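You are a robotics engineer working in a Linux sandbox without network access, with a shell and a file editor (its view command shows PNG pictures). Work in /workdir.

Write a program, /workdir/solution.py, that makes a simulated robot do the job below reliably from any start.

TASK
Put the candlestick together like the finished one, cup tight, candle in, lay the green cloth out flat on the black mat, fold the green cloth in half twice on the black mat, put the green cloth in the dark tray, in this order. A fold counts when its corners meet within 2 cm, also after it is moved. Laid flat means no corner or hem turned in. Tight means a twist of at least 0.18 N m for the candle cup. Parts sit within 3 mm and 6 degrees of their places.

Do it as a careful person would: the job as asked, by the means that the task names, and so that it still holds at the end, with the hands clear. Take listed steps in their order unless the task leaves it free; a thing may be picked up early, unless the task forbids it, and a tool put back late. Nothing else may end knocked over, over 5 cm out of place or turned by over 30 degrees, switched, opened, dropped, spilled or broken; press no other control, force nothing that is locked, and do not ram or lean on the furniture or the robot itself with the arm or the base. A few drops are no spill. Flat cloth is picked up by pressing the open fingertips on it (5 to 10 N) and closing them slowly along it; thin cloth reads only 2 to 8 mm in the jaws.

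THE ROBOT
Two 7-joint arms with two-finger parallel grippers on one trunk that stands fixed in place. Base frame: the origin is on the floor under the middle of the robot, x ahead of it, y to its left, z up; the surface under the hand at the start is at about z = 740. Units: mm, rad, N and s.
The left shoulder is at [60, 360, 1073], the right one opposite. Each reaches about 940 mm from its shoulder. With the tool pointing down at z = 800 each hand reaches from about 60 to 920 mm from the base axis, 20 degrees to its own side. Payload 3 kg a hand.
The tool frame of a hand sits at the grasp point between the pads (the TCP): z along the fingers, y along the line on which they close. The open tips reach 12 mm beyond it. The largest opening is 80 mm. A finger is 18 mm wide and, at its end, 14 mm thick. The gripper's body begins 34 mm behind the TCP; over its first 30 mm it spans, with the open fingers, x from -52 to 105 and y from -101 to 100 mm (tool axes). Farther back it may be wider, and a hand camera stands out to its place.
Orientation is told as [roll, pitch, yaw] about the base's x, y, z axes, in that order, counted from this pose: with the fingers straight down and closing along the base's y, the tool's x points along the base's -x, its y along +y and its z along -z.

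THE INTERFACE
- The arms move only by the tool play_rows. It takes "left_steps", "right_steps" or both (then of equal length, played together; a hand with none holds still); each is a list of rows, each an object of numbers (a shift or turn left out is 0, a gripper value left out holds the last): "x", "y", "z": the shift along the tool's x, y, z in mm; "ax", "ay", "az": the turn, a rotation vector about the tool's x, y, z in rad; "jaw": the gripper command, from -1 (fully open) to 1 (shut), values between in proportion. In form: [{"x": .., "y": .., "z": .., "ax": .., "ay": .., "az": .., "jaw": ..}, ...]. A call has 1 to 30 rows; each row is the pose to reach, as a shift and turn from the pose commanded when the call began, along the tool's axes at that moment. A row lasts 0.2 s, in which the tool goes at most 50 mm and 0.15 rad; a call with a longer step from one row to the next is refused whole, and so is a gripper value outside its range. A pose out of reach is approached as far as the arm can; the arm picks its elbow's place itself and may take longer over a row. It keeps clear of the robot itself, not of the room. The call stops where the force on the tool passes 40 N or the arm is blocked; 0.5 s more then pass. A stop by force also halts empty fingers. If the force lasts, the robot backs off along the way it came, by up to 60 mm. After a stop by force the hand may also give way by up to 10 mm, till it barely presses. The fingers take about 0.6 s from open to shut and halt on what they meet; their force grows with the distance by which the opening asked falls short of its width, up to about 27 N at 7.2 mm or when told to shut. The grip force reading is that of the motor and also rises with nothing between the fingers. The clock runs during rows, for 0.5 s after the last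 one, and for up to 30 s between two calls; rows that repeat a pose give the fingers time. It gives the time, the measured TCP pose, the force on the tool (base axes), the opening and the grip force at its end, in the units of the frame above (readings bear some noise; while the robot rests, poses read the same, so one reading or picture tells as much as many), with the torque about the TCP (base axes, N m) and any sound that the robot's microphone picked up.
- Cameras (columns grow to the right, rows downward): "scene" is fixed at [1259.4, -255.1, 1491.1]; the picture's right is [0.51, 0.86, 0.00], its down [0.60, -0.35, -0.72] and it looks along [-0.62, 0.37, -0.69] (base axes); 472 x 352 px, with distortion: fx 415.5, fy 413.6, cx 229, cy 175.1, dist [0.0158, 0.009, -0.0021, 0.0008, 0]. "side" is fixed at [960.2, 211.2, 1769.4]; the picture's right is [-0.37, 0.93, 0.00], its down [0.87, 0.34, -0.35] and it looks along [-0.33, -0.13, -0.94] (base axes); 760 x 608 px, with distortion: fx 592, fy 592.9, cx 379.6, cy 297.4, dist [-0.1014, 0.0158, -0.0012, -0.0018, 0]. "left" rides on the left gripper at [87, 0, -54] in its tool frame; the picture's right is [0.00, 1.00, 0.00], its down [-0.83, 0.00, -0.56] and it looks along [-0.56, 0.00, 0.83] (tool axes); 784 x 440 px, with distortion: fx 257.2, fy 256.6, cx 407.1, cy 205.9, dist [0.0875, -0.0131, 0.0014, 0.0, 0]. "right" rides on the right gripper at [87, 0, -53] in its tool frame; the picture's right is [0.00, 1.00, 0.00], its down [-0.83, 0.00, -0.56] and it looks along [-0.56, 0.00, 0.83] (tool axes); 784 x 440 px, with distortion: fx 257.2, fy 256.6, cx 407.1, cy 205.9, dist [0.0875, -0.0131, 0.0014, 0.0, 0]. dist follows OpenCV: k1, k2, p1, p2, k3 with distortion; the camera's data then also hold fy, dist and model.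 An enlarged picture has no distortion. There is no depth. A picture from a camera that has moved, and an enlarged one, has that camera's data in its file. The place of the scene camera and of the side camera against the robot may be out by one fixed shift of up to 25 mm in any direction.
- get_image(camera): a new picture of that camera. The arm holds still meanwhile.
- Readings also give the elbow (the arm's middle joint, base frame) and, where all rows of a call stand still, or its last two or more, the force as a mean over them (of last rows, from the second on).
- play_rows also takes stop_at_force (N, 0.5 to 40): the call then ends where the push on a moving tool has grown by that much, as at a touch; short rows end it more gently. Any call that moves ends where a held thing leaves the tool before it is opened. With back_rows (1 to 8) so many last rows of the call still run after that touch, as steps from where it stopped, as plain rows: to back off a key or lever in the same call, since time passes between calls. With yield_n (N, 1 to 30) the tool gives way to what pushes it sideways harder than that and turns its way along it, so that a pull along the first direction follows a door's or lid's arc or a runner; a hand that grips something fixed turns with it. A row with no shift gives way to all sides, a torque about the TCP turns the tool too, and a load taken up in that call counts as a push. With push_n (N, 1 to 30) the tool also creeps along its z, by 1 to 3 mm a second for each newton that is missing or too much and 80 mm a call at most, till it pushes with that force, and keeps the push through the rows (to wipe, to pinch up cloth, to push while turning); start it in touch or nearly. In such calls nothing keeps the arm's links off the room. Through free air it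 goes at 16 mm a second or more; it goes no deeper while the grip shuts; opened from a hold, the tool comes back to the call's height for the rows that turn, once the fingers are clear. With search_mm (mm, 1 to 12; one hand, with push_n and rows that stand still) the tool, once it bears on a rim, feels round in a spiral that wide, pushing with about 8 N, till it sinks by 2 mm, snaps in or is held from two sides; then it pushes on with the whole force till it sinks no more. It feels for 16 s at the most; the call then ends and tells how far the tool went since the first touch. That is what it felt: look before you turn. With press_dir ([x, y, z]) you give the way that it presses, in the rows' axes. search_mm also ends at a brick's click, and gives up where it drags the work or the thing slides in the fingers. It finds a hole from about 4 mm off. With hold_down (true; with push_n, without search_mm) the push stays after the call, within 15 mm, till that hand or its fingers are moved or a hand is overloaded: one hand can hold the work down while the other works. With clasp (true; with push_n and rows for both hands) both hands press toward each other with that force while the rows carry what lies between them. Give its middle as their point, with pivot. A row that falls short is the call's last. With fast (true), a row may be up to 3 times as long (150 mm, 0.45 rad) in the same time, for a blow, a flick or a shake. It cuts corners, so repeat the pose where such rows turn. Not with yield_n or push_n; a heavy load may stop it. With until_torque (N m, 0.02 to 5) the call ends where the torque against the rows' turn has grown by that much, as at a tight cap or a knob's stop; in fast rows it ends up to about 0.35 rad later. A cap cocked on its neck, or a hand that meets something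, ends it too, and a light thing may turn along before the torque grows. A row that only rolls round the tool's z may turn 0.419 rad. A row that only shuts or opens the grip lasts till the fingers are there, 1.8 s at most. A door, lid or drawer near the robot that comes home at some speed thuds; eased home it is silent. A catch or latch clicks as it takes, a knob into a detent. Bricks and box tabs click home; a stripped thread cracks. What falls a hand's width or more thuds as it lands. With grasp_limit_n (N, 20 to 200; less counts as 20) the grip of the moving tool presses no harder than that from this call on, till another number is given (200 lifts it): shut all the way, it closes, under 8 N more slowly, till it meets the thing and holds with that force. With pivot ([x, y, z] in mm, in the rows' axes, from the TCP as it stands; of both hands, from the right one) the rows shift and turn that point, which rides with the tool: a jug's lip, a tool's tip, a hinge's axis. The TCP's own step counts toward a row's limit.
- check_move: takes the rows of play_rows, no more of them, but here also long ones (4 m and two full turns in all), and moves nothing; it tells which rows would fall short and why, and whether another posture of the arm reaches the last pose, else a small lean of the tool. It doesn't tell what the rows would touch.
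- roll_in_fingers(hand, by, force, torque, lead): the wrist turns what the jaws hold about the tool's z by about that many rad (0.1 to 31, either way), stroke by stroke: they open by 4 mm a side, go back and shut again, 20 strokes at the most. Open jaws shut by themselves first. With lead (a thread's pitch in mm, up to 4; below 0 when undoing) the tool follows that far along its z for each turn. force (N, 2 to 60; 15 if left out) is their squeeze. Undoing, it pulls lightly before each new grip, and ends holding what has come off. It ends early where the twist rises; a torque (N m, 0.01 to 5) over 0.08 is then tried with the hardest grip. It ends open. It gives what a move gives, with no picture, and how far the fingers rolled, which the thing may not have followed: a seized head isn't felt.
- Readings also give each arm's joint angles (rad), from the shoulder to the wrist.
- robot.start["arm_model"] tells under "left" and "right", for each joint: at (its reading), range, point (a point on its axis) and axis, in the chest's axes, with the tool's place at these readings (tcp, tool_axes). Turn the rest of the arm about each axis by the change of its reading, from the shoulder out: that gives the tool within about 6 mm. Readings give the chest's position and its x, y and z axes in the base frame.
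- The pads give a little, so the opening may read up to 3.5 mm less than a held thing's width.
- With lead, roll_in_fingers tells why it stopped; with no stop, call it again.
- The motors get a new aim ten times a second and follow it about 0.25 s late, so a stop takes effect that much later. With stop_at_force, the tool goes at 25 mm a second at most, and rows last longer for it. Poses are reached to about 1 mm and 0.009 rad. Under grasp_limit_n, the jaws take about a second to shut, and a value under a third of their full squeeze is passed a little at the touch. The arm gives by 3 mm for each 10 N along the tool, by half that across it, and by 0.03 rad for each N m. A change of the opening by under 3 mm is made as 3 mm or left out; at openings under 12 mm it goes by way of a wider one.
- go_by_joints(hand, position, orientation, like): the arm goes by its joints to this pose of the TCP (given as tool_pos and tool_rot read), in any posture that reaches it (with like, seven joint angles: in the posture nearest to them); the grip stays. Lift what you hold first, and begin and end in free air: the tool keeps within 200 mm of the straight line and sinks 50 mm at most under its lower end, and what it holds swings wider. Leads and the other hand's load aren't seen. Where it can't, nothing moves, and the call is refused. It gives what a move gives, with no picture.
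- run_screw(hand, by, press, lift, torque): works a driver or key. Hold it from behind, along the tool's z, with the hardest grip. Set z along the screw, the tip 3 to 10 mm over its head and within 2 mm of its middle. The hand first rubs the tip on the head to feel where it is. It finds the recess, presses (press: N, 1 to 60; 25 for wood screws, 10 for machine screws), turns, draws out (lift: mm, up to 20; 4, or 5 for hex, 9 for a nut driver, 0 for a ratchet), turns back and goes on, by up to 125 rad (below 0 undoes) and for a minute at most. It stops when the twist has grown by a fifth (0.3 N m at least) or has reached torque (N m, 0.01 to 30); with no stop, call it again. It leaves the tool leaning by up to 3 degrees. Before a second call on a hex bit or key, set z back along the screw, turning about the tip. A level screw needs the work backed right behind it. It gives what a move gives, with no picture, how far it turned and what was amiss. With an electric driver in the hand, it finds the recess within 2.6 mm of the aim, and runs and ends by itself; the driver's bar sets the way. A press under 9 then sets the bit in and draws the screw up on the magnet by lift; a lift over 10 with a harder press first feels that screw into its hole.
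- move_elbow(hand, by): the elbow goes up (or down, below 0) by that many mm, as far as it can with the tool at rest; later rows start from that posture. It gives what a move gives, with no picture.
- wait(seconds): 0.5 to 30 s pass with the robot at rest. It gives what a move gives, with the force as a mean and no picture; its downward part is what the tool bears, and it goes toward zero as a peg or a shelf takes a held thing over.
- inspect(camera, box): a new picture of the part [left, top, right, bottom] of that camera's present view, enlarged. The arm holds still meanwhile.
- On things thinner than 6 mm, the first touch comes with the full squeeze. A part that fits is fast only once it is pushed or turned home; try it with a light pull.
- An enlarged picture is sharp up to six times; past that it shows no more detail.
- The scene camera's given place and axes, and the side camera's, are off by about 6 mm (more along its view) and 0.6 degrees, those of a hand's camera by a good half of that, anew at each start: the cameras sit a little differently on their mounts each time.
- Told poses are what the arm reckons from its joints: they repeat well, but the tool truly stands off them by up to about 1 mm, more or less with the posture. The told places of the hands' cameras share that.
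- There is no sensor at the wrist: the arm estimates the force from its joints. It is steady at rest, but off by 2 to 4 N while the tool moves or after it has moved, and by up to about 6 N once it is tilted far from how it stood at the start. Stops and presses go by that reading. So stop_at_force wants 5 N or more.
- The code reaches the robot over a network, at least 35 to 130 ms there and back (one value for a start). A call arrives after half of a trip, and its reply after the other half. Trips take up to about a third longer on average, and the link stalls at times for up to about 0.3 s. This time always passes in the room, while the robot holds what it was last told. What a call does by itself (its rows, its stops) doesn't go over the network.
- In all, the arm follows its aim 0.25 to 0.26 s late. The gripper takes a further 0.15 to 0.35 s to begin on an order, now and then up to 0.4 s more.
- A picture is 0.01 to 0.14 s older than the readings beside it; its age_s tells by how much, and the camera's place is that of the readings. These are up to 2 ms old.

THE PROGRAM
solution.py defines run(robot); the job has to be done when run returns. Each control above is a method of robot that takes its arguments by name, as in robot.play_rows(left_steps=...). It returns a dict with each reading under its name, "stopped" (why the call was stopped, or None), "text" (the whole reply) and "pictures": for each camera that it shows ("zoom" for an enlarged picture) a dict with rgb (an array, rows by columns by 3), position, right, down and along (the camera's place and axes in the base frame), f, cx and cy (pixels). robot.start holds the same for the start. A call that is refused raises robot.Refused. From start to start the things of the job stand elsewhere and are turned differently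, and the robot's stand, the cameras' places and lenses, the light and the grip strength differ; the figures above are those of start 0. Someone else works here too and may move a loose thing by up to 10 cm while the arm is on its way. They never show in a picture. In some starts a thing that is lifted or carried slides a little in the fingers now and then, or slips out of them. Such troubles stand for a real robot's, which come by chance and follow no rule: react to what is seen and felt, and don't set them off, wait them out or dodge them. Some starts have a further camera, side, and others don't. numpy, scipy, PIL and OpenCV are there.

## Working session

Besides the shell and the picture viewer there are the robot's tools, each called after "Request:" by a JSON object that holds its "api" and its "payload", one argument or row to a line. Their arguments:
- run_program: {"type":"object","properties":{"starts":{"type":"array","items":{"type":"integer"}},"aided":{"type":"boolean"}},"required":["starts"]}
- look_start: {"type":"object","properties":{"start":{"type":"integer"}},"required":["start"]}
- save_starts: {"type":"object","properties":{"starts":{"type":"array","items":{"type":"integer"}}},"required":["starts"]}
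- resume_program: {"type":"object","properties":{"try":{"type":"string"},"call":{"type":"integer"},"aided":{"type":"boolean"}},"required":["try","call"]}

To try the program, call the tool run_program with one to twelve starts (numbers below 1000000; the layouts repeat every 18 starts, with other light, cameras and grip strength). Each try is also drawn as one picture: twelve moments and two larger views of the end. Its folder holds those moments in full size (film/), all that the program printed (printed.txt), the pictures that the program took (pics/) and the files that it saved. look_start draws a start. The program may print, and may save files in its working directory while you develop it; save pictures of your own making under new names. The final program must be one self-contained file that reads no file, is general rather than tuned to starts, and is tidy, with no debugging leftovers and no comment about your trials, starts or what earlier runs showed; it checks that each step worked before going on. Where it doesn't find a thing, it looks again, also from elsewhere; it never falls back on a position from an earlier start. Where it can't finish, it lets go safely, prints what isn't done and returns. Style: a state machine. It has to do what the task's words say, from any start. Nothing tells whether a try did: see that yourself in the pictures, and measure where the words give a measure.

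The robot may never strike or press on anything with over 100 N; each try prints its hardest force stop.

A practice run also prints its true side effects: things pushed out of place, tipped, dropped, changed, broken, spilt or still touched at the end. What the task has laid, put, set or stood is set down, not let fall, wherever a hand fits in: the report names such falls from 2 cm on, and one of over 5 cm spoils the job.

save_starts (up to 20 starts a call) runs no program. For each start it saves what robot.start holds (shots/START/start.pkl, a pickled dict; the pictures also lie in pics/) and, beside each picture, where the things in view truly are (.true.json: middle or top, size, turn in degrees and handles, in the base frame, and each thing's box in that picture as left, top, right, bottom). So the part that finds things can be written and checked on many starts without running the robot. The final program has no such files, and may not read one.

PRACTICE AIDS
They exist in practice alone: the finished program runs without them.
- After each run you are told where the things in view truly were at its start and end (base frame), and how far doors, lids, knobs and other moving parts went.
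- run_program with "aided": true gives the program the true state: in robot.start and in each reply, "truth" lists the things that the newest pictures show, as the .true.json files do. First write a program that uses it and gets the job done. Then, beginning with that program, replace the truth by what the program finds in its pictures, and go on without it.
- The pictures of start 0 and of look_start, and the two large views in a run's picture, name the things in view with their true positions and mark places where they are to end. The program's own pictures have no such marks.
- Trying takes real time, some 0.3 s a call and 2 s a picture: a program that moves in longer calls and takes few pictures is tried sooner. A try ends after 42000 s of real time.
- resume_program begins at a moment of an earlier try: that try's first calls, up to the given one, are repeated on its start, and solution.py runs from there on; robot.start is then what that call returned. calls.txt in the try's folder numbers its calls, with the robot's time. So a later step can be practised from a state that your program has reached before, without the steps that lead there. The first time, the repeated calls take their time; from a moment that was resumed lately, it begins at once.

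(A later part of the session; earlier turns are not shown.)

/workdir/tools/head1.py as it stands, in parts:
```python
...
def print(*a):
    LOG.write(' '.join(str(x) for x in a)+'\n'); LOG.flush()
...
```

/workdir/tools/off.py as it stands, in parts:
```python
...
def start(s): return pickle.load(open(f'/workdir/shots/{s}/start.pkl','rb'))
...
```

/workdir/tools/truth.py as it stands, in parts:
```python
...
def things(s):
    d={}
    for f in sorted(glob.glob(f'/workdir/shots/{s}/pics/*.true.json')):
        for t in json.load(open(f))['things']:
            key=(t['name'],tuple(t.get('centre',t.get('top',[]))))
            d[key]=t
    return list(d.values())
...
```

View /workdir/view/a.png

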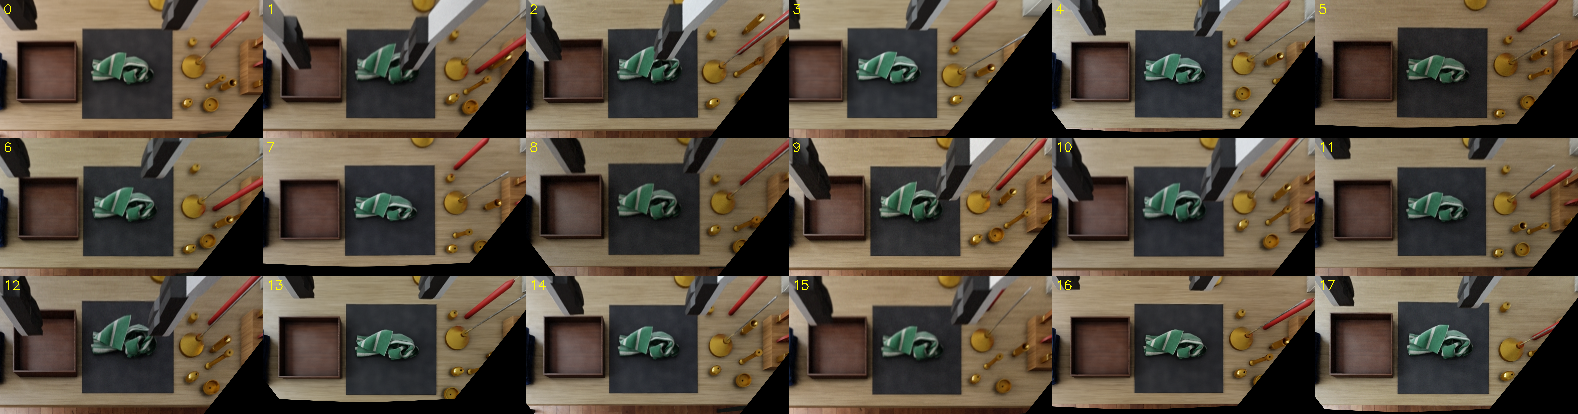

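```bash
cd /workdir; ls; ls src tools runs; cat src/00_head.py src/10_geometry.py
```

```text
pics
runs
shots
solution.py
src
start0
tools
view
runs:
002_start0
003_start0
003_start2
004_start0
005_start0
005_start1
005_start2
005_start4
005_start5
005_start6
006_start16
006_start2
006_start4
006_start5
006_start7
006_start8

src:
00_head.py
10_geometry.py
20_arms.py

tools:
cam.py
head0.py
head1.py
mont.py
off.py
reach.py
truth.py
"""Put a candlestick together, then spread, fold and put away a cloth.

Lengths are in mm, angles in rad, all in the robot's base frame.  The file holds, in this order: poses and
cameras, the arms, seeing the table, keeping clear of things, the candlestick, the cloth, and the state machine.
"""
import itertools
import math
from dataclasses import dataclass, field

import cv2
import numpy as np
from scipy import ndimage
from scipy.optimize import least_squares, minimize
from scipy.spatial.transform import Rotation

HANDS = ("left", "right")
SHOULDER = {"left": np.array([60.0, 360.0, 1073.0]), "right": np.array([60.0, -360.0, 1073.0])}
YAW_RANGE = {"left": (-3.35, 1.80), "right": (-1.80, 3.35)}  # about the way from the shoulder to the hand
ARM_SPAN = 719.0  # shoulder to wrist, stretched out
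WRIST_BACK, WRIST_ASIDE = 207.0, 88.0  # the wrist joint, from the TCP
TIP = 12.0  # the fingertips reach this far beyond the TCP
TABLE_GUESS = 740.0
MAT_THICKNESS = 2.0
UP = np.array([0.0, 0.0, 1.0])
FINGERS_DOWN = np.diag([-1.0, 1.0, -1.0])


class Setback(Exception):
    """A step did not work; the state machine looks again and tries anew."""


# ---------------------------------------------------------------------------------------------------------------
# Poses and cameras
# ---------------------------------------------------------------------------------------------------------------

def norm(v):
    return float(np.linalg.norm(v))


def unit(v):
    return np.asarray(v, float) / max(norm(v), 1e-9)


def way(angle):
    return np.array([math.cos(angle), math.sin(angle)])


def angle_of(v):
    return math.atan2(v[1], v[0])


def wrap(angle, period=2 * math.pi):
    return (angle + period / 2) % period - period / 2


def left_of(v):
    return np.array([-v[1], v[0]])


def at(xy, z):
    """Points of the plane, put at a height."""
    xy = np.asarray(xy, float)[..., :2]
    return np.concatenate([xy, np.broadcast_to(np.asarray(z, float)[..., None], xy.shape[:-1] + (1,))], -1)


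def lean_turn(lean):
    return Rotation.from_rotvec([lean[1], -lean[0], 0.0]).as_matrix()


class Pose:
    """A tool pose: the TCP, the yaw (not wrapped) and the lean, a level vector toward which the fingers point."""

    def __init__(self, point, yaw=0.0, lean=(0.0, 0.0)):
        self.point = np.array(point, float)
        self.yaw = float(yaw)
        self.lean = np.array(lean, float)
        self.axes = lean_turn(self.lean) @ Rotation.from_euler("z", self.yaw).as_matrix() @ FINGERS_DOWN

    @classmethod
    def from_axes(cls, point, axes, yaw_near):
        lean = unit(axes[:2, 2]) * math.atan2(norm(axes[:2, 2]), -axes[2, 2])
        upright = lean_turn(lean).T @ axes @ FINGERS_DOWN
        return cls(point, yaw_near + wrap(angle_of(upright[:2, 0]) - yaw_near), lean)

    def to(self, point):
        return Pose(point, self.yaw, self.lean)

    def moved(self, shift):
        return self.to(self.point + shift)

    def at_height(self, z):
        return self.to(at(self.point, z))

    def turned(self, angle):
        return Pose(self.point, self.yaw + angle, self.lean)

    def blend(self, other, share):
        pairs = ((self.point, other.point), (self.yaw, other.yaw), (self.lean, other.lean))
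        return Pose(*(a + share * (b - a) for a, b in pairs))

    def angle_to(self, other):
        return abs(other.yaw - self.yaw) + norm(other.lean - self.lean)

    def place(self, points):
        """Tool coordinates to base coordinates."""
        return self.point + np.asarray(points) @ self.axes.T


def heading(hand, point):
    return angle_of(np.asarray(point)[:2] - SHOULDER[hand][:2])


def wrist_of(hand, pose):
    along = pose.axes[:, 2]
    back = pose.point - WRIST_BACK * along
    home = SHOULDER[hand] - back
    return back + WRIST_ASIDE * unit(home - (home @ along) * along)


def reach_left(hand, pose):
    """How much farther the arm could stretch in this pose."""
    return ARM_SPAN - norm(wrist_of(hand, pose) - SHOULDER[hand])


def yaw_allowed(hand, pose):
    low, high = YAW_RANGE[hand]
    return low <= pose.yaw - heading(hand, pose.point) <= high


def within_reach(hand, point, yaw, spare=8.0, most=0.7):
    """The pose at this point that leans outward no more than the reach demands, or None."""
    for tilt in np.arange(0.0, most + 1e-6, 0.025):
        pose = Pose(point, yaw, tilt * way(heading(hand, point)))
        if reach_left(hand, pose) >= spare:
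            return pose
    return None


class View:
    """A picture with the camera that took it."""

    def __init__(self, picture, camera):
        self.camera = camera
        self.rgb = np.ascontiguousarray(picture["rgb"], np.uint8)
        self.told_position = np.array(picture["position"], float)
        told = np.array([picture["right"], picture["down"], picture["along"]], float).T
        self.told_axes = Rotation.from_matrix(told).as_matrix()
        self.focal = np.array([picture["f"], picture.get("fy", picture["f"])], float)
        self.middle = np.array([picture["cx"], picture["cy"]], float)
        self.dist = np.array(picture.get("dist", np.zeros(5)), float)
        self.size = np.array(self.rgb.shape[1::-1])
        self.correct(np.zeros(6))

    def correct(self, error):
        """Allow for the camera's seat on its mount: a shift and a turn, in the camera's axes."""
        self.position = self.told_position + self.told_axes @ error[:3]
        self.axes = self.told_axes @ Rotation.from_rotvec(error[3:]).as_matrix()
        return self

    def project(self, points):
        """Pixels of points; those behind or far beside the camera land outside the picture."""
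        local = (np.asarray(points, float) - self.position) @ self.axes
        depth = np.maximum(local[..., 2], 1e-3)
        x, y = local[..., 0] / depth, local[..., 1] / depth
        r2 = x * x + y * y
        k1, k2, p1, p2, k3 = self.dist
        gain = 1 + r2 * (k1 + r2 * (k2 + r2 * k3))
        bent = np.stack([x * gain + 2 * p1 * x * y + p2 * (r2 + 2 * x * x),
                         y * gain + p1 * (r2 + 2 * y * y) + 2 * p2 * x * y], -1)
        return np.where((r2 < 4.0)[..., None], bent * self.focal + self.middle, -1e4)

    def sees(self, points, border=2.0):
        pixels = self.project(points)
        return np.all((pixels >= border) & (pixels <= self.size - 1 - border), -1)

    def on_plane(self, pixels, z):
        """Where the rays through these pixels meet the level plane at z."""
        flat = (np.asarray(pixels, float).reshape(-1, 1, 2) - self.middle) / self.focal
        flat = cv2.undistortPoints(flat, np.eye(3), self.dist).reshape(-1, 2)
        rays = at(flat, 1.0) @ self.axes.T
        return self.position + rays * ((z - self.position[2]) / np.minimum(rays[:, 2], -1e-3))[:, None]

    def sample(self, points, image=None):
        """The picture's values (or those of a map made from it) at a 2-D array of points."""
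        pixels = self.project(points).astype(np.float32)
        return cv2.remap(self.rgb if image is None else image, pixels[..., 0], pixels[..., 1], cv2.INTER_LINEAR)


class Grid:
    """A patch of the table as an array: rows along x, columns along y."""

    def __init__(self, low, high, cell):
        self.low, self.cell = np.array(low, float), cell
        steps = [np.arange(a, b, cell) for a, b in zip(low, high)]
        self.xy = np.stack(np.meshgrid(*steps, indexing="ij"), -1)
        self.shape = self.xy.shape[:2]

    def lookup(self, array, points, outside=0):
        index = np.round((np.asarray(points)[..., :2] - self.low) / self.cell).astype(int)
        inside = np.all((index >= 0) & (index < self.shape), -1)
        index = np.clip(index, 0, np.array(self.shape) - 1)
        return np.where(inside, array[index[..., 0], index[..., 1]], outside)

    def outline(self, mask):
        """The points round the largest patch of a mask, anticlockwise from above."""
        contours, _ = cv2.findContours(mask.astype(np.uint8), cv2.RETR_EXTERNAL, cv2.CHAIN_APPROX_NONE)
        contour = max(contours, key=cv2.contourArea)[:, 0, ::-1].astype(np.float32)
        turning = 1 if cv2.contourArea(contour, oriented=True) > 0 else -1
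        return self.low + contour[::turning].astype(float) * self.cell


@dataclass
class Rectangle:
    """A level rectangle whose first axis is the one nearest to the base's x."""
    centre: np.ndarray
    size: np.ndarray
    yaw: float

    @classmethod
    def around(cls, points):
        centre, size, degrees = cv2.minAreaRect(np.asarray(points, np.float32))
        yaw = wrap(math.radians(degrees), math.pi / 2)
        swapped = abs(wrap(math.radians(degrees) - yaw, math.pi)) > 1.0
        return cls(np.array(centre), np.array(size[::-1] if swapped else size), yaw)

    @property
    def axes(self):
        return np.array([way(self.yaw), left_of(way(self.yaw))])

    def place(self, local):
        return self.centre + np.asarray(local, float) @ self.axes

    def local(self, points):
        return (np.asarray(points, float)[..., :2] - self.centre) @ self.axes.T

    def corners(self):
        """Near right, far right, far left, near left."""
        return self.place(np.array([[-1, -1], [1, -1], [1, 1], [-1, 1]]) * self.size / 2)

    def outside(self, points):
        """How far points lie outside (below 0: inside)."""
        return np.max(np.abs(self.local(points)) - self.size / 2, -1)
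```

```bash
cd /workdir; cat src/20_arms.py; cat tools/off.py; cat tools/truth.py; cat tools/mont.py
```

```text
# ---------------------------------------------------------------------------------------------------------------
# The arms
# ---------------------------------------------------------------------------------------------------------------

class Arms:
    """Moves the hands through poses given in the base frame, and takes pictures."""

    ROWS_PER_CALL = 30
    TURN_PER_ROW = 0.135
    ROLL_PER_ROW = 0.38

    def __init__(self, robot):
        self.robot = robot
        self.reading = robot.start
        self.camera_error = {hand: np.zeros(6) for hand in HANDS}
        self.aim = {hand: Pose(np.zeros(3)) for hand in HANDS}
        self.aim = {hand: self.pose(hand) for hand in HANDS}

    def pose(self, hand):
        axes = Rotation.from_euler("xyz", self.reading[hand + "_tool_rot"]).as_matrix() @ FINGERS_DOWN
        return Pose.from_axes(self.reading[hand + "_tool_pos"], axes, self.aim[hand].yaw)

    def width(self, hand):
        return self.reading[hand + "_width"]

    def force(self, hand):
        return np.array(self.reading[hand + "_ft_force"], float)

    def squeeze(self, hand):
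        return self.reading[hand + "_gripper_force"]

    def row(self, hand, pose, width):
        start = self.aim[hand]
        shift = start.axes.T @ (pose.point - start.point)
        turn = Rotation.from_matrix(start.axes.T @ pose.axes).as_rotvec()
        if norm(pose.lean - start.lean) < 1e-9:
            turn = np.array([0.0, 0.0, start.yaw - pose.yaw])
        row = dict(zip(("x", "y", "z", "ax", "ay", "az"), map(float, np.r_[shift, turn])))
        if width is not None:
            row["jaw"] = float(np.clip(1 - width / 40, -1, 1))
        return row

    def play(self, poses, widths=None, **options):
        """One call: for each hand a list of poses, one to a row, and maybe one of openings.  Tells why it stopped."""
        steps = {hand + "_steps": [self.row(hand, pose, widths[hand][i] if widths else None)
                                   for i, pose in enumerate(rows)] for hand, rows in poses.items()}
        before = dict(self.aim)
        self.reading = self.robot.play_rows(**steps, **options)
        stopped = self.reading["stopped"]
        for hand, rows in poses.items():
            self.track_aim(hand, [before[hand]] + rows, stopped, "push_n" in options)
        return stopped

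    def track_aim(self, hand, rows, stopped, pushed):
        """Rows count from the commanded pose, which is not told: follow it from the rows and the readings."""
        if stopped:
            told = self.reading[hand + "_tool_pos"], self.reading[hand + "_joint angles"][6]
            self.aim[hand] = Pose(told[0], heading(hand, told[0]) + (told[1] if hand == "left" else -told[1]))
            self.aim[hand] = self.pose(hand)
            return
        self.aim[hand] = rows[-1]
        measured = self.pose(hand)
        astray = norm(measured.point - rows[-1].point) > 4.0 or rows[-1].angle_to(measured) > 0.05
        if pushed or "out of reach" in self.reading["text"]:
            self.aim[hand] = measured
        elif norm(self.force(hand)) < 7.0:
            self.aim[hand] = rows[-1].blend(measured, 0.6 if astray else 0.25)

    def follow(self, paths, step=40.0, width=None, rest=0, **options):
        """Go through waypoints, both hands in step.  Tells why it stopped, or None."""
        rows = {hand: [] for hand in paths}
        here = {hand: self.aim[hand] for hand in paths}
        for leg in zip(*paths.values()):
            goals = dict(zip(paths, leg))
            count = max(self.rows_needed(here[hand], goals[hand], step) for hand in paths)
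            for hand in paths:
                rows[hand] += [here[hand].blend(goals[hand], (i + 1) / count) for i in range(count)]
            here = goals
        rows = {hand: poses + poses[-1:] * rest for hand, poses in rows.items()}
        total = len(next(iter(rows.values())))
        first = 0
        while first < total:
            last = self.end_of_call(rows, first, total)
            part = {hand: poses[first:last] for hand, poses in rows.items()}
            widths = None if width is None else {hand: [width] * (last - first) for hand in paths}
            if any(self.rows_needed(self.aim[hand], part[hand][0], 46.0, 0.148) > 1 for hand in paths):
                stopped = self.follow({hand: part[hand][:1] for hand in paths}, min(step, 30.0), width, **options)
                last = first + 1
            else:
                stopped = self.play(part, widths, **options)
            if stopped:
                return stopped
            first = last
        return None

    def rows_needed(self, start, goal, step, turn=TURN_PER_ROW):
        only_rolls = norm(goal.point - start.point) < 1e-6 and norm(goal.lean - start.lean) < 1e-9
        turns = start.angle_to(goal) / (self.ROLL_PER_ROW + 1e-6 if only_rolls else turn)
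        return max(1, math.ceil(max(norm(goal.point - start.point) / step, turns) - 1e-6))

    def end_of_call(self, rows, first, total):
        """A call takes 30 rows and well under half a turn."""
        last = first + 1
        while last < min(total, first + self.ROWS_PER_CALL) and all(
                self.aim[hand].angle_to(poses[last]) < 2.9 for hand, poses in rows.items()):
            last += 1
        return last

    def move(self, hand, *poses, **options):
        return self.follow({hand: poses}, **options)

    def roll(self, hand, angle):
        return self.move(hand, self.aim[hand].turned(angle))

    def jaws(self, width, *hands, **options):
        """Open or shut the jaws; a call that ends early, as when soft things give, is repeated."""
        for _ in range(4):
            if not self.play({hand: [self.aim[hand]] for hand in hands}, {hand: [width] for hand in hands}, **options):
                return

    def wait(self, seconds):
        self.reading = self.robot.wait(seconds=seconds)

    def view(self, picture, camera):
        return View(picture, camera).correct(self.camera_error.get(camera, np.zeros(6)))

    def look(self, camera):
        return self.view(self.robot.get_image(camera=camera)["pictures"][camera], camera)

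    def lens(self, hand):
        """The hand's camera as it stands now, without a new picture."""
        start = self.robot.start
        view = View(start["pictures"][hand], hand)
        axes = Rotation.from_euler("xyz", start[hand + "_tool_rot"]).as_matrix() @ FINGERS_DOWN
        pose = self.pose(hand)
        view.told_position = pose.place(axes.T @ (view.told_position - start[hand + "_tool_pos"]))
        view.told_axes = pose.axes @ axes.T @ view.told_axes
        return view.correct(self.camera_error[hand])

    def zoom(self, hand, points):
        """An enlarged picture from the hand's camera that takes in these points."""
        lens = self.lens(hand)
        pixels = np.clip(lens.project(points).reshape(-1, 2), 0, lens.size)
        low, high = pixels.min(0), pixels.max(0)
        size = lens.size * np.clip(np.max((high - low) / lens.size), 1 / 6, 0.95)
        corner = np.clip((low + high - size) / 2, 0, lens.size - size)
        box = [int(v) for v in np.r_[corner, corner + size]]
        return self.view(self.robot.inspect(camera=hand, box=box)["pictures"]["zoom"], hand)


# offline helpers: exec the modules
import glob,pickle,json,sys,os
import numpy as np,cv2
sys.path.insert(0,'/workdir/tools')
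from truth import things
for f in sorted(glob.glob('/workdir/src/*.py')): exec(compile(open(f).read(),f,'exec'))
np.set_printoptions(suppress=True,precision=2,linewidth=200)
def start(s): return pickle.load(open(f'/workdir/shots/{s}/start.pkl','rb'))
def loadview(path,camera=None):
    c=json.load(open(path.replace('.png','.json'))); c['rgb']=cv2.imread(path)[:,:,::-1]
    return View(c,camera or os.path.basename(path)[4:-4])
def show(a): return np.ascontiguousarray(a[::-1,::-1])
def tile(ims,cols,path='/workdir/view/a.png',labels=None):
    ims=[np.ascontiguousarray(np.dstack([i]*3) if i.ndim==2 else i).astype(np.uint8) for i in ims]
    H=max(i.shape[0] for i in ims); W=max(i.shape[1] for i in ims)
    ims=[np.pad(i,((0,H-i.shape[0]),(0,W-i.shape[1]),(0,0))) for i in ims]
    for i,l in zip(ims,labels or []): cv2.putText(i,str(l),(3,13),0,0.42,(255,255,0),1)
    ims+=[ims[0]*0]*(-len(ims)%cols)
    cv2.imwrite(path,np.vstack([np.hstack(ims[i:i+cols]) for i in range(0,len(ims),cols)])[:,:,::-1])
import json,glob,pickle
def things(s):
    d={}
    for f in sorted(glob.glob(f'/workdir/shots/{s}/pics/*.true.json')):
        for t in json.load(open(f))['things']:
            key=(t['name'],tuple(t.get('centre',t.get('top',[]))))
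            d[key]=t
    return list(d.values())
if __name__=='__main__':
    import sys
    for s in sys.argv[1:]:
        st=pickle.load(open(f'/workdir/shots/{s}/start.pkl','rb'))
        print('=== start',s, 'L',st['left_tool_pos'],st['left_tool_rot'],'R',st['right_tool_pos'],st['right_tool_rot'],'chest',st['chest position'])
        for t in things(s):
            print('  ',{k:v for k,v in t.items() if k not in('box','corners')})
import sys,cv2,glob,numpy as np,os
# usage: mont.py out cols width files...
out,cols,w=sys.argv[1],int(sys.argv[2]),int(sys.argv[3])
ims=[]
for f in sys.argv[4:]:
    im=cv2.imread(f)
    if im is None: continue
    if any(k in f for k in('left','right','zoom')) and im.shape[1]==784: im=im[::-1,::-1]
    im=cv2.resize(im,(w,int(w*im.shape[0]/im.shape[1])),interpolation=cv2.INTER_AREA).copy()
    p=f.split('/'); lab=(p[1] if len(p)>2 and p[0]=='runs' else '')+' '+os.path.basename(f)[:-4]
    cv2.putText(im,lab,(3,14),0,0.45,(0,255,255),1); ims.append(im)
rows=[]
for i in range(0,len(ims),cols):
    r=ims[i:i+cols]; H=max(x.shape[0] for x in r)
    r=[np.pad(x,((0,H-x.shape[0]),(0,0),(0,0))) for x in r]+[np.zeros((H,w,3),np.uint8)]*(cols-len(r))
    rows.append(np.hstack(r))
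cv2.imwrite(out,np.vstack(rows))
```

View /workdir/start0/pics/000_side.png

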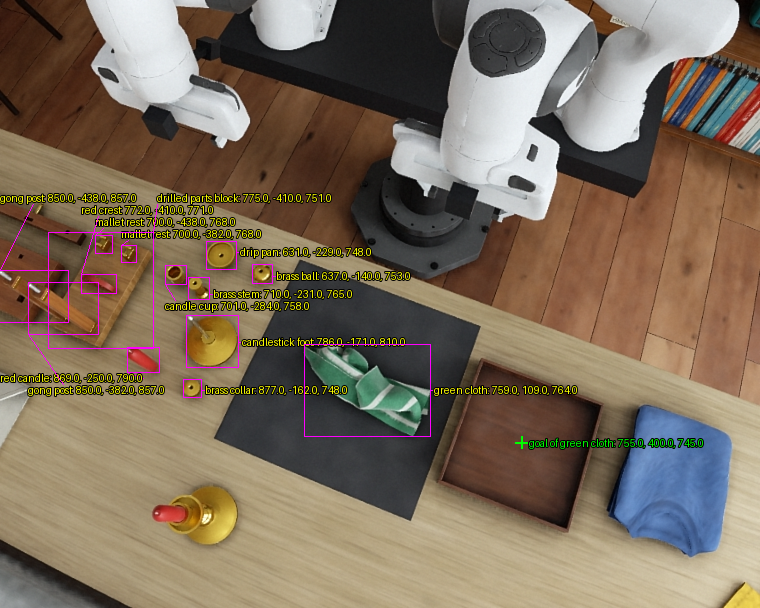

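```bash
cd /workdir; ls runs/006_start2/pics runs/005_start1/pics | head -80; cat solution.py | sed -n 1,400p | tail -120
```

```text
runs/005_start1/pics:
000_left.json
000_left.png
000_right.json
000_right.png
000_scene.json
000_scene.png
000_side.json
000_side.png
005_left.json
005_left.png
010_right.json
010_right.png
012_right.json
012_right.png
015_right.json
015_right.png

runs/006_start2/pics:
000_left.json
000_left.png
000_right.json
000_right.png
000_scene.json
000_scene.png
000_side.json
000_side.png
005_left.json
005_left.png
006_zoom.json
006_zoom.png
008_left.json
008_left.png
009_zoom.json
009_zoom.png
012_left.json
012_left.png
013_zoom.json
013_zoom.png
016_left.json
016_left.png
018_zoom.json
018_zoom.png
        return s.show(s.r.play_rows(**k),[h for h in ('left','right') if h+'_steps' in k])
    def show(s,r,hands):
        s.last=L=r
        for h in hands:
            print(' ',h[0],L[h+'_tool_pos'],L[h+'_tool_rot'],'F',L[h+'_ft_force'],'T',L[h+'_torque'],'w',L[h+'_width'],L[h+'_gripper_force'],'t',L['clock'],round(time.time()-s.t0))
        extra=[l for l in s.last['text'].split('\n') if not l.startswith(('clock','left_','right_','chest','left joints','right joints'))]
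        if extra: print('   >',extra)
        return s.last
    def move(s,h,p,R=None,step=45,w=None,**k):
        if R is None: R=s.pose(h)[1]
        n=s.count(h,p,R,step)
        return s.play(**{h+'_steps':s.rows(h,p,R,n,None if w is None else jaw_of(w))},**k)
    def both(s,pl,Rl,pr,Rr,step=45,**k):
        n=max(s.count('left',pl,Rl,step),s.count('right',pr,Rr,step))
        return s.play(left_steps=s.rows('left',pl,Rl,n),right_steps=s.rows('right',pr,Rr,n),**k)
    def grip(s,h,w,**k):
        return s.play(**{h+'_steps':[{'jaw':jaw_of(w)}]},**k)
    def pic(s,cam):
        r=s.r.get_image(camera=cam)
        s.truth={t['name']:t for t in r.get('truth',[])}
        if 'green cloth' in s.truth: print('   cloth',s.truth['green cloth']['own_corners'],s.truth['green cloth']['lies_open'])
        return r['pictures'][cam]
    def zoom(s,c,cam,P,w):
        u,v=project(c,P); H,W=c['rgb'].shape[:2]; h=w*H/W
        u=np.clip(u,w/2,W-w/2); v=np.clip(v,h/2,H-h/2)
        return s.r.inspect(camera=cam,box=[int(u-w/2),int(v-h/2),int(u+w/2),int(v+h/2)])['pictures']['zoom']

STARTS=[[546.9, 179.5, 1081.0], [503.3, 237.9, 984.0], [531.1, 264.3, 994.3], [599.8, 357.1, 1027.2], [628.7, 208.8, 1005.8], [649.5, 241.4, 1083.2], [544.0, 266.3, 1034.1], [646.2, 227.4, 1089.8], [591.4, 168.0, 984.3], [476.9, 203.0, 1015.7], [470.5, 206.8, 1028.1], [578.8, 224.2, 1091.5], [488.5, 215.4, 990.8], [652.1, 199.1, 1008.7], [555.9, 170.2, 1036.3], [479.8, 198.8, 1085.2], [625.7, 274.0, 1054.8], [611.1, 245.1, 990.0]]
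def which(robot): return int(np.argmin(np.linalg.norm(np.array(STARTS)-robot.start['left_tool_pos'],axis=1)))
def shut(b,h,**k):
    for i in range(4):
        r=b.play(**{h+'_steps':[{'jaw':1}]},**k)
        if r['stopped'] is None: break

def settle(b,h,p,R,n=3):
    for i in range(n):
        q,Q=b.pose(h)
        if np.linalg.norm(q-p)<0.35 and np.linalg.norm(Rot.from_matrix(Q.T@R).as_rotvec())<0.005: break
        b.move(h,p,R)
def geometry(b):
    b.move('left',[600,330,1000],tool(-np.pi/2,0.97,-np.pi/2))
    b.move('right',[600,-100,900],tool(0))
    b.move('left',[600,250,1010],tool(-np.pi/2,0.97,-np.pi/2))
    c=b.pic('left'); b.zoom(c,'left',[600,-100,960],260)
    b.move('right',[600,-100,900],tool(np.pi/2))
    c=b.pic('left'); b.zoom(c,'left',[600,-100,960],260)
    b.move('right',[600,-100,900],tool(-np.pi/2),w=30)
    c=b.pic('left'); b.zoom(c,'left',[600,-100,960],260)
    b.move('right',[600,-100,900],tool(np.pi/2),w=0)
    b.move('right',[600,-100,900],tool(np.pi),w=0)
    c=b.pic('left'); b.zoom(c,'left',[600,-100,960],260)
    b.move('right',[600,-100,900],tool(0),w=80)
    for d in [0.3,0.3,0.3,0.5,0.5,-0.5,-0.5,-0.5,1,-1,2,-2]:
        b.play(right_steps=[{'x':d,'y':d}])
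    print(b.r.check_move(right_steps=[{'x':-400}])['text'])
def stick(b,k):
    h='right'; T={t['name'].split()[-1]:np.array(t['centre'][:2]) for t in b.r.start['truth'] if 'centre' in t}
    def truth():
        b.pic('scene'); print({n:(t['centre'],t['tilt'],t['yaw']) for n,t in b.truth.items() if 'tilt' in t and n.split()[-1] in ('foot','ball','stem','collar','pan','cup','candle')})
        for n,t in b.truth.items():
            if 'centre' in t: T[n.split()[-1]]=np.array(t['centre'][:2])
    b.move('left',[520,330,1050],tool(0))
    V=tool(0.3)
    def pick(p,z,R,w,high=930):
        b.move(h,np.r_[p,high],R,w=w); b.move(h,np.r_[p,z+25],R); settle(b,h,np.r_[p,z+25],R); b.move(h,np.r_[p,z],R,step=12); shut(b,h)
        b.pic(h)
    print('foot'); pick(T['foot'],862,V,30)
    b.move(h,np.r_[T['foot'],925],V,step=20); b.show(b.r.wait(seconds=1),[h])
    W=np.array([640.,-25]); b.move(h,np.r_[W,925],V,step=30); b.move(h,np.r_[W,868],V,step=20); b.move(h,np.r_[W,858],V,step=3,stop_at_force=6)
    b.grip(h,40); b.move(h,np.r_[W,940],V); truth(); 
    def thread(n,z,w,zrel,off=(0,0),R=V):
        print(n); pick(T[n],z,R,w); b.move(h,np.r_[T[n],z+170],R,step=30)
        top=881+2+(z-740)
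        p=np.r_[T['foot']+off,top+8]
        b.move(h,p+[0,0,15],R,step=30); b.move(h,p,R); settle(b,h,p,R); c=b.pic(h); b.zoom(c,h,p-[0,0,15],200)
        r=b.move(h,p-[0,0,20],R,step=3,stop_at_force=5)
        if r['stopped']:
            b.play(right_steps=[{}]*2,push_n=6,search_mm=4)
        q=b.pose(h)[0]
        b.move(h,[q[0],q[1],zrel],R,step=6,stop_at_force=6)
    def leave(w):
        b.grip(h,w); b.move(h,b.pose(h)[0]*[1,1,0]+[0,0,950]); truth()
    thread('ball',755,54,852); leave(54)
    thread('stem',786,40,852,off=(0,1.5)); leave(40)
    print('far collar')
    p=T['collar']; a=np.arctan2(p[1]+360,p[0]-60); u=np.array([np.cos(a),np.sin(a)])
    b.move(h,[700,-150,960],tool(a+np.pi/2),w=50)
    R=tool(a+np.pi-0.01,0.6,a)
    b.move(h,[760,-150,950],R); b.move(h,np.r_[p-10*u,830],R); b.pic(h); b.pic('scene')
    b.move(h,np.r_[p-3*u,775],R,step=20); b.move(h,np.r_[p-3*u,755],R,step=5,stop_at_force=8); shut(b,h); b.pic(h); b.pic('scene')
    q=b.pose(h)[0]; b.move(h,q+[-10,-2,12],R,step=10); S=np.array([780.,-150]); b.move(h,np.r_[S,767],R,step=25); b.move(h,np.r_[S,q[2]-2],R,step=4,stop_at_force=6)
    b.grip(h,50); b.move(h,np.r_[S-30*u,950],R); b.move(h,[700,-150,960],tool(a+np.pi/2)); b.move(h,[700,-150,960],V); truth()
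    thread('collar',755,46,850,off=(2,0)); leave(46)
    thread('pan',756,72,868); leave(72)
    thread('cup',768,48,890)
    b.show(b.r.roll_in_fingers(hand=h,by=31,lead=1.0,torque=0.25),[h]); truth()
    b.show(b.r.roll_in_fingers(hand=h,by=31,lead=1.0,torque=0.25),[h]); truth()
    b.show(b.r.roll_in_fingers(hand=h,by=31,lead=1.0,torque=0.25),[h]); truth()
    leave(48)
def cloth(b,k):
    h='left'
    b.move('right',[560,-260,1060],tool(0))
    P,yaw={4:([728,130,757],-0.8),5:([727,128,757],-1.2),7:([728,129,760],-0.8),8:([729,131,765],-0.8)}[k]
    b.move(h,[P[0],P[1],840],tool(yaw),w=40)
    b.move(h,P,tool(yaw),step=15); shut(b,h)
    b.move(h,[730,120,900],tool(yaw),step=30)
    for y in {4:(0,-1.2,1.2),5:(0.6,-0.6,-1.8),7:(0.3,-0.9,-2.1),8:(0.9,-0.3,-1.5)}[k]:
        b.move(h,[640,0,1150],tool(y)); b.move(h,[615,-40,1130],tool(y))
        b.move(h,[835,240,775],tool(y),step=30)
        b.move('right',[630,0,1020],tool(0))
        c=b.pic('right'); b.zoom(c,'right',[720,90,742],420)
        b.move('right',[560,-260,1060],tool(0))
def run(robot):
    b=Bot(robot); k=which(robot)
    try:
        if k==2: geometry(b)
        elif k in(1,16): stick(b,k)
        else: cloth(b,k)
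    except Exception:
        import traceback; print(traceback.format_exc())
```

```bash
cd /workdir; ls runs/006_start[4578]/pics/*zoom.png; python tools/mont.py view/a.png 3 520 runs/006_start[4578]/pics/*zoom.png; cat runs/006_start4/printed.txt | cut -c1-200 | grep cloth
```

```text
runs/006_start4/pics/013_zoom.png
runs/006_start4/pics/022_zoom.png
runs/006_start4/pics/031_zoom.png
runs/006_start5/pics/014_zoom.png
runs/006_start5/pics/023_zoom.png
runs/006_start5/pics/032_zoom.png
runs/006_start7/pics/013_zoom.png
runs/006_start7/pics/022_zoom.png
runs/006_start7/pics/031_zoom.png
runs/006_start8/pics/014_zoom.png
runs/006_start8/pics/023_zoom.png
runs/006_start8/pics/032_zoom.png
```

View /workdir/view/a.png

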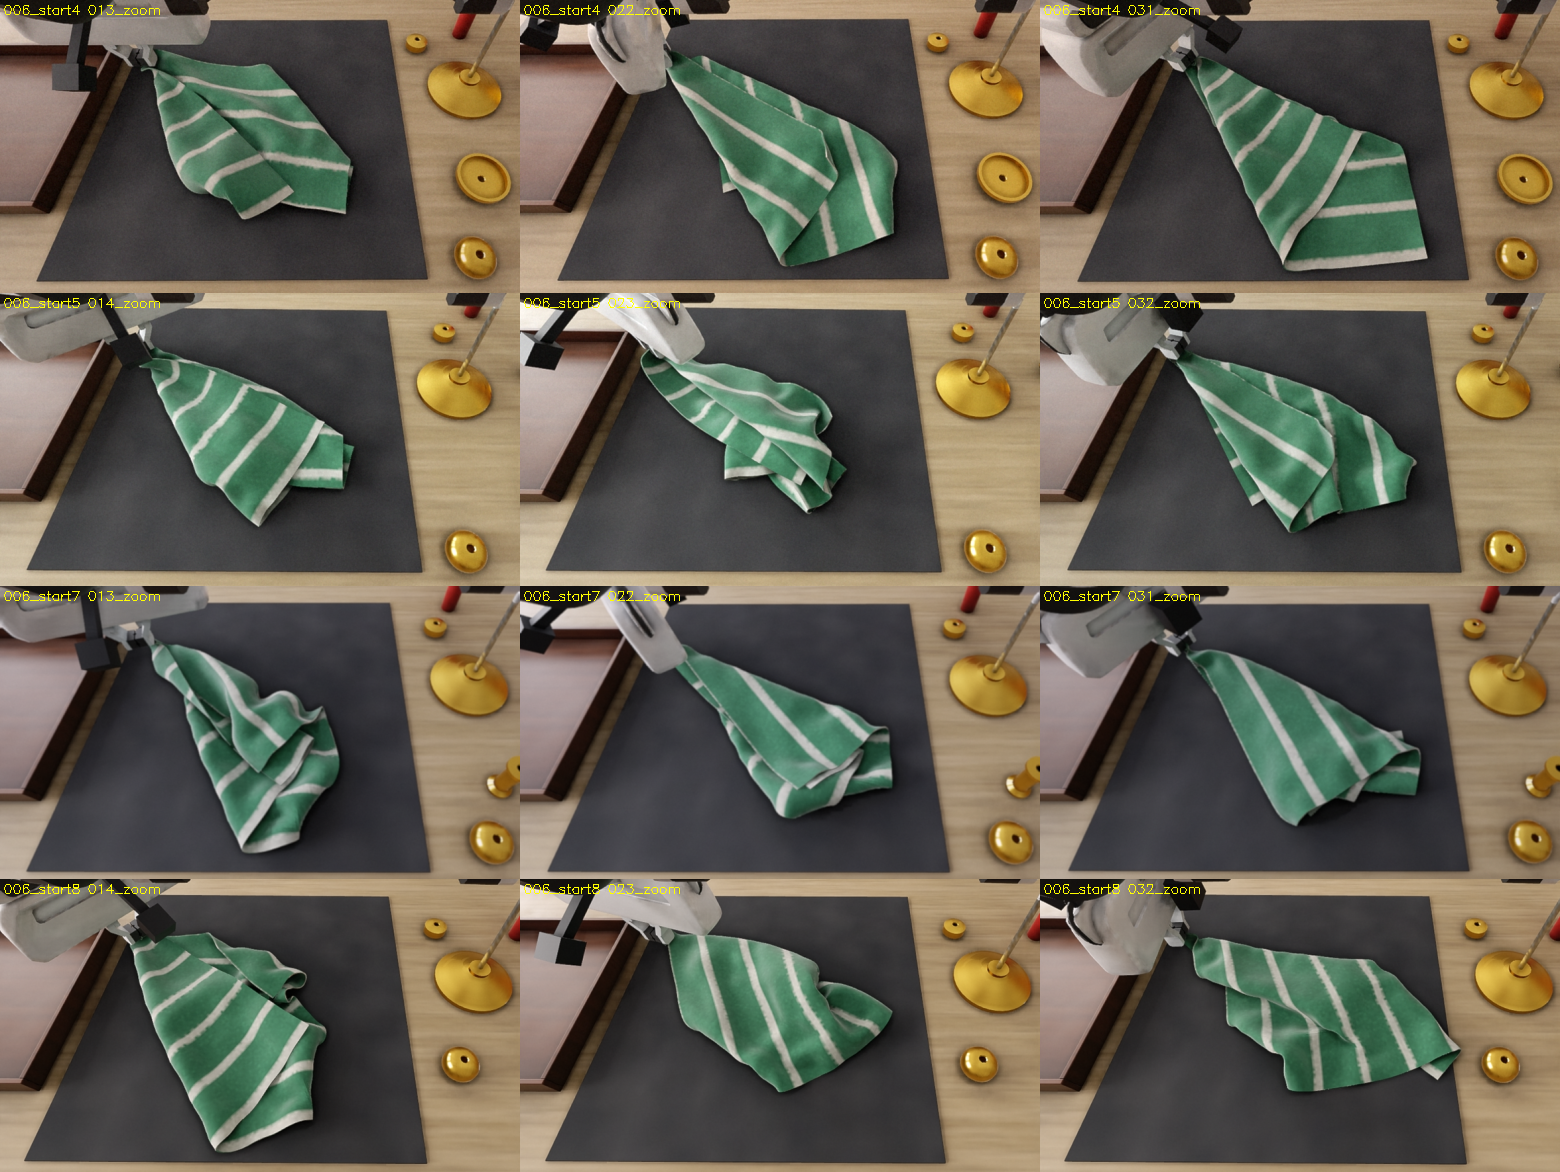

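```bash
cd /workdir; python tools/mont.py view/a.png 2 784 shots/0/pics/000_left.png shots/0/pics/000_right.png shots/3/pics/000_left.png shots/9/pics/000_right.png shots/11/pics/000_left.png shots/14/pics/000_right.png; python - <<'E'
exec(open('/workdir/tools/off.py').read())
s=start(0); print(s.keys()); print({k:(v if k!='rgb' else v.shape) for k,v in s['pictures']['left'].items()})
for t in things(0): print(t)
E
```

```text
dict_keys(['stopped', 'text', 'clock', 'left_tool_pos', 'left_tool_rot', 'left_ft_force', 'left_torque', 'left_width', 'left_gripper_force', 'left_joint angles', 'left_elbow', 'right_tool_pos', 'right_tool_rot', 'right_ft_force', 'right_torque', 'right_width', 'right_gripper_force', 'right_joint angles', 'right_elbow', 'chest position', 'chest axes', 'pictures', 'arm_model'])
{'position': array([ 460.2,  179.6, 1133.9]), 'right': array([0., 1., 0.]), 'down': array([ 0.83, -0.  ,  0.56]), 'along': array([ 0.56,  0.  , -0.83]), 'f': 257.2, 'cx': 407.1, 'cy': 205.9, 'fy': 256.6, 'dist': array([ 0.09, -0.01,  0.  ,  0.  ,  0.  ]), 'model': 'radial', 'age_s': 0.032, 'rgb': (440, 784, 3)}
{'name': 'candlestick foot', 'centre': [786.0, -171.0, 810.0], 'size': [92.0, 92.0, 141.0], 'yaw': -88.0, 'tilt': 0, 'foot_top_z': [740.0, 881.0], 'box': [186, 315, 238, 367]}
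{'name': 'brass ball', 'centre': [637.0, -140.0, 753.0], 'size': [36.0, 34.0, 26.0], 'yaw': -65.0, 'tilt': 0, 'foot_top_z': [740.0, 766.0], 'box': [252, 264, 272, 283]}
{'name': 'brass stem', 'centre': [710.0, -231.0, 765.0], 'size': [24.0, 23.0, 50.0], 'yaw': -103.0, 'tilt': 0, 'foot_top_z': [740.0, 790.0], 'box': [188, 277, 209, 299]}
{'name': 'brass collar', 'centre': [877.0, -162.0, 748.0], 'size': [29.0, 28.0, 16.0], 'yaw': -92.0, 'tilt': 0, 'foot_top_z': [740.0, 756.0], 'box': [183, 379, 201, 397]}
{'name': 'drip pan', 'centre': [631.0, -229.0, 748.0], 'size': [54.0, 51.0, 17.0], 'yaw': -99.0, 'tilt': 0, 'foot_top_z': [740.0, 757.0], 'box': [206, 241, 236, 269]}
{'name': 'red candle', 'centre': [869.0, -250.0, 790.0], 'size': [21.0, 21.0, 100.0], 'yaw': -60.0, 'tilt': 0, 'foot_top_z': [740.0, 840.0], 'box': [127, 347, 159, 372]}
{'name': 'candle cup', 'centre': [701.0, -284.0, 758.0], 'size': [31.0, 29.0, 36.0], 'yaw': 167.0, 'tilt': 0, 'foot_top_z': [740.0, 776.0], 'box': [165, 265, 186, 284]}
{'name': 'green cloth', 'centre': [759.0, 109.0, 764.0], 'corners': [[746.0, -4.0, 750.0], [810.0, 224.0, 747.0], [726.0, 224.0, 752.0], [735.0, -6.0, 757.0]], 'top_z': 807.0, 'own_corners': [[753.0, 122.0, 743.0], [726.0, 14.0, 744.0], [723.0, 123.0, 762.0], [767.0, 234.0, 743.0]], 'lies_open': 0.2, 'box': [304, 344, 430, 436]}
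{'name': 'black mat', 'top': [760.0, 90.0, 742.0], 'size': [356.0, 356.0], 'yaw': -90.0}
{'name': 'dark tray', 'top': [755.0, 400.0, 745.0], 'size': [212.0, 212.0], 'yaw': -90.0}
{'name': 'mallet rest', 'centre': [700.0, -382.0, 768.0], 'size': [12.0, 21.0, 43.0], 'yaw': -90.0, 'tilt': 0, 'foot_top_z': [747.0, 790.0], 'box': [121, 245, 136, 262]}
{'name': 'mallet rest', 'centre': [700.0, -438.0, 768.0], 'size': [12.0, 21.0, 43.0], 'yaw': -90.0, 'tilt': 0, 'foot_top_z': [747.0, 790.0], 'box': [95, 235, 112, 253]}
{'name': 'gong post', 'centre': [850.0, -382.0, 857.0], 'size': [20.0, 20.0, 225.0], 'yaw': -90.0, 'tilt': 0, 'foot_top_z': [745.0, 970.0], 'box': [28, 282, 98, 334]}
{'name': 'red crest', 'centre': [772.0, -410.0, 771.0], 'size': [68.0, 10.0, 46.0], 'yaw': -90.0, 'tilt': 0, 'foot_top_z': [748.0, 794.0], 'box': [81, 274, 116, 293]}
{'name': 'gong post', 'centre': [850.0, -438.0, 857.0], 'size': [20.0, 20.0, 225.0], 'yaw': -90.0, 'tilt': 0, 'foot_top_z': [745.0, 970.0], 'box': [-2, 270, 68, 322]}
{'name': 'drilled parts block', 'centre': [775.0, -410.0, 751.0], 'size': [104.0, 200.0, 22.0], 'yaw': -90.0, 'tilt': 0, 'foot_top_z': [740.0, 762.0], 'box': [48, 232, 153, 348]}
```

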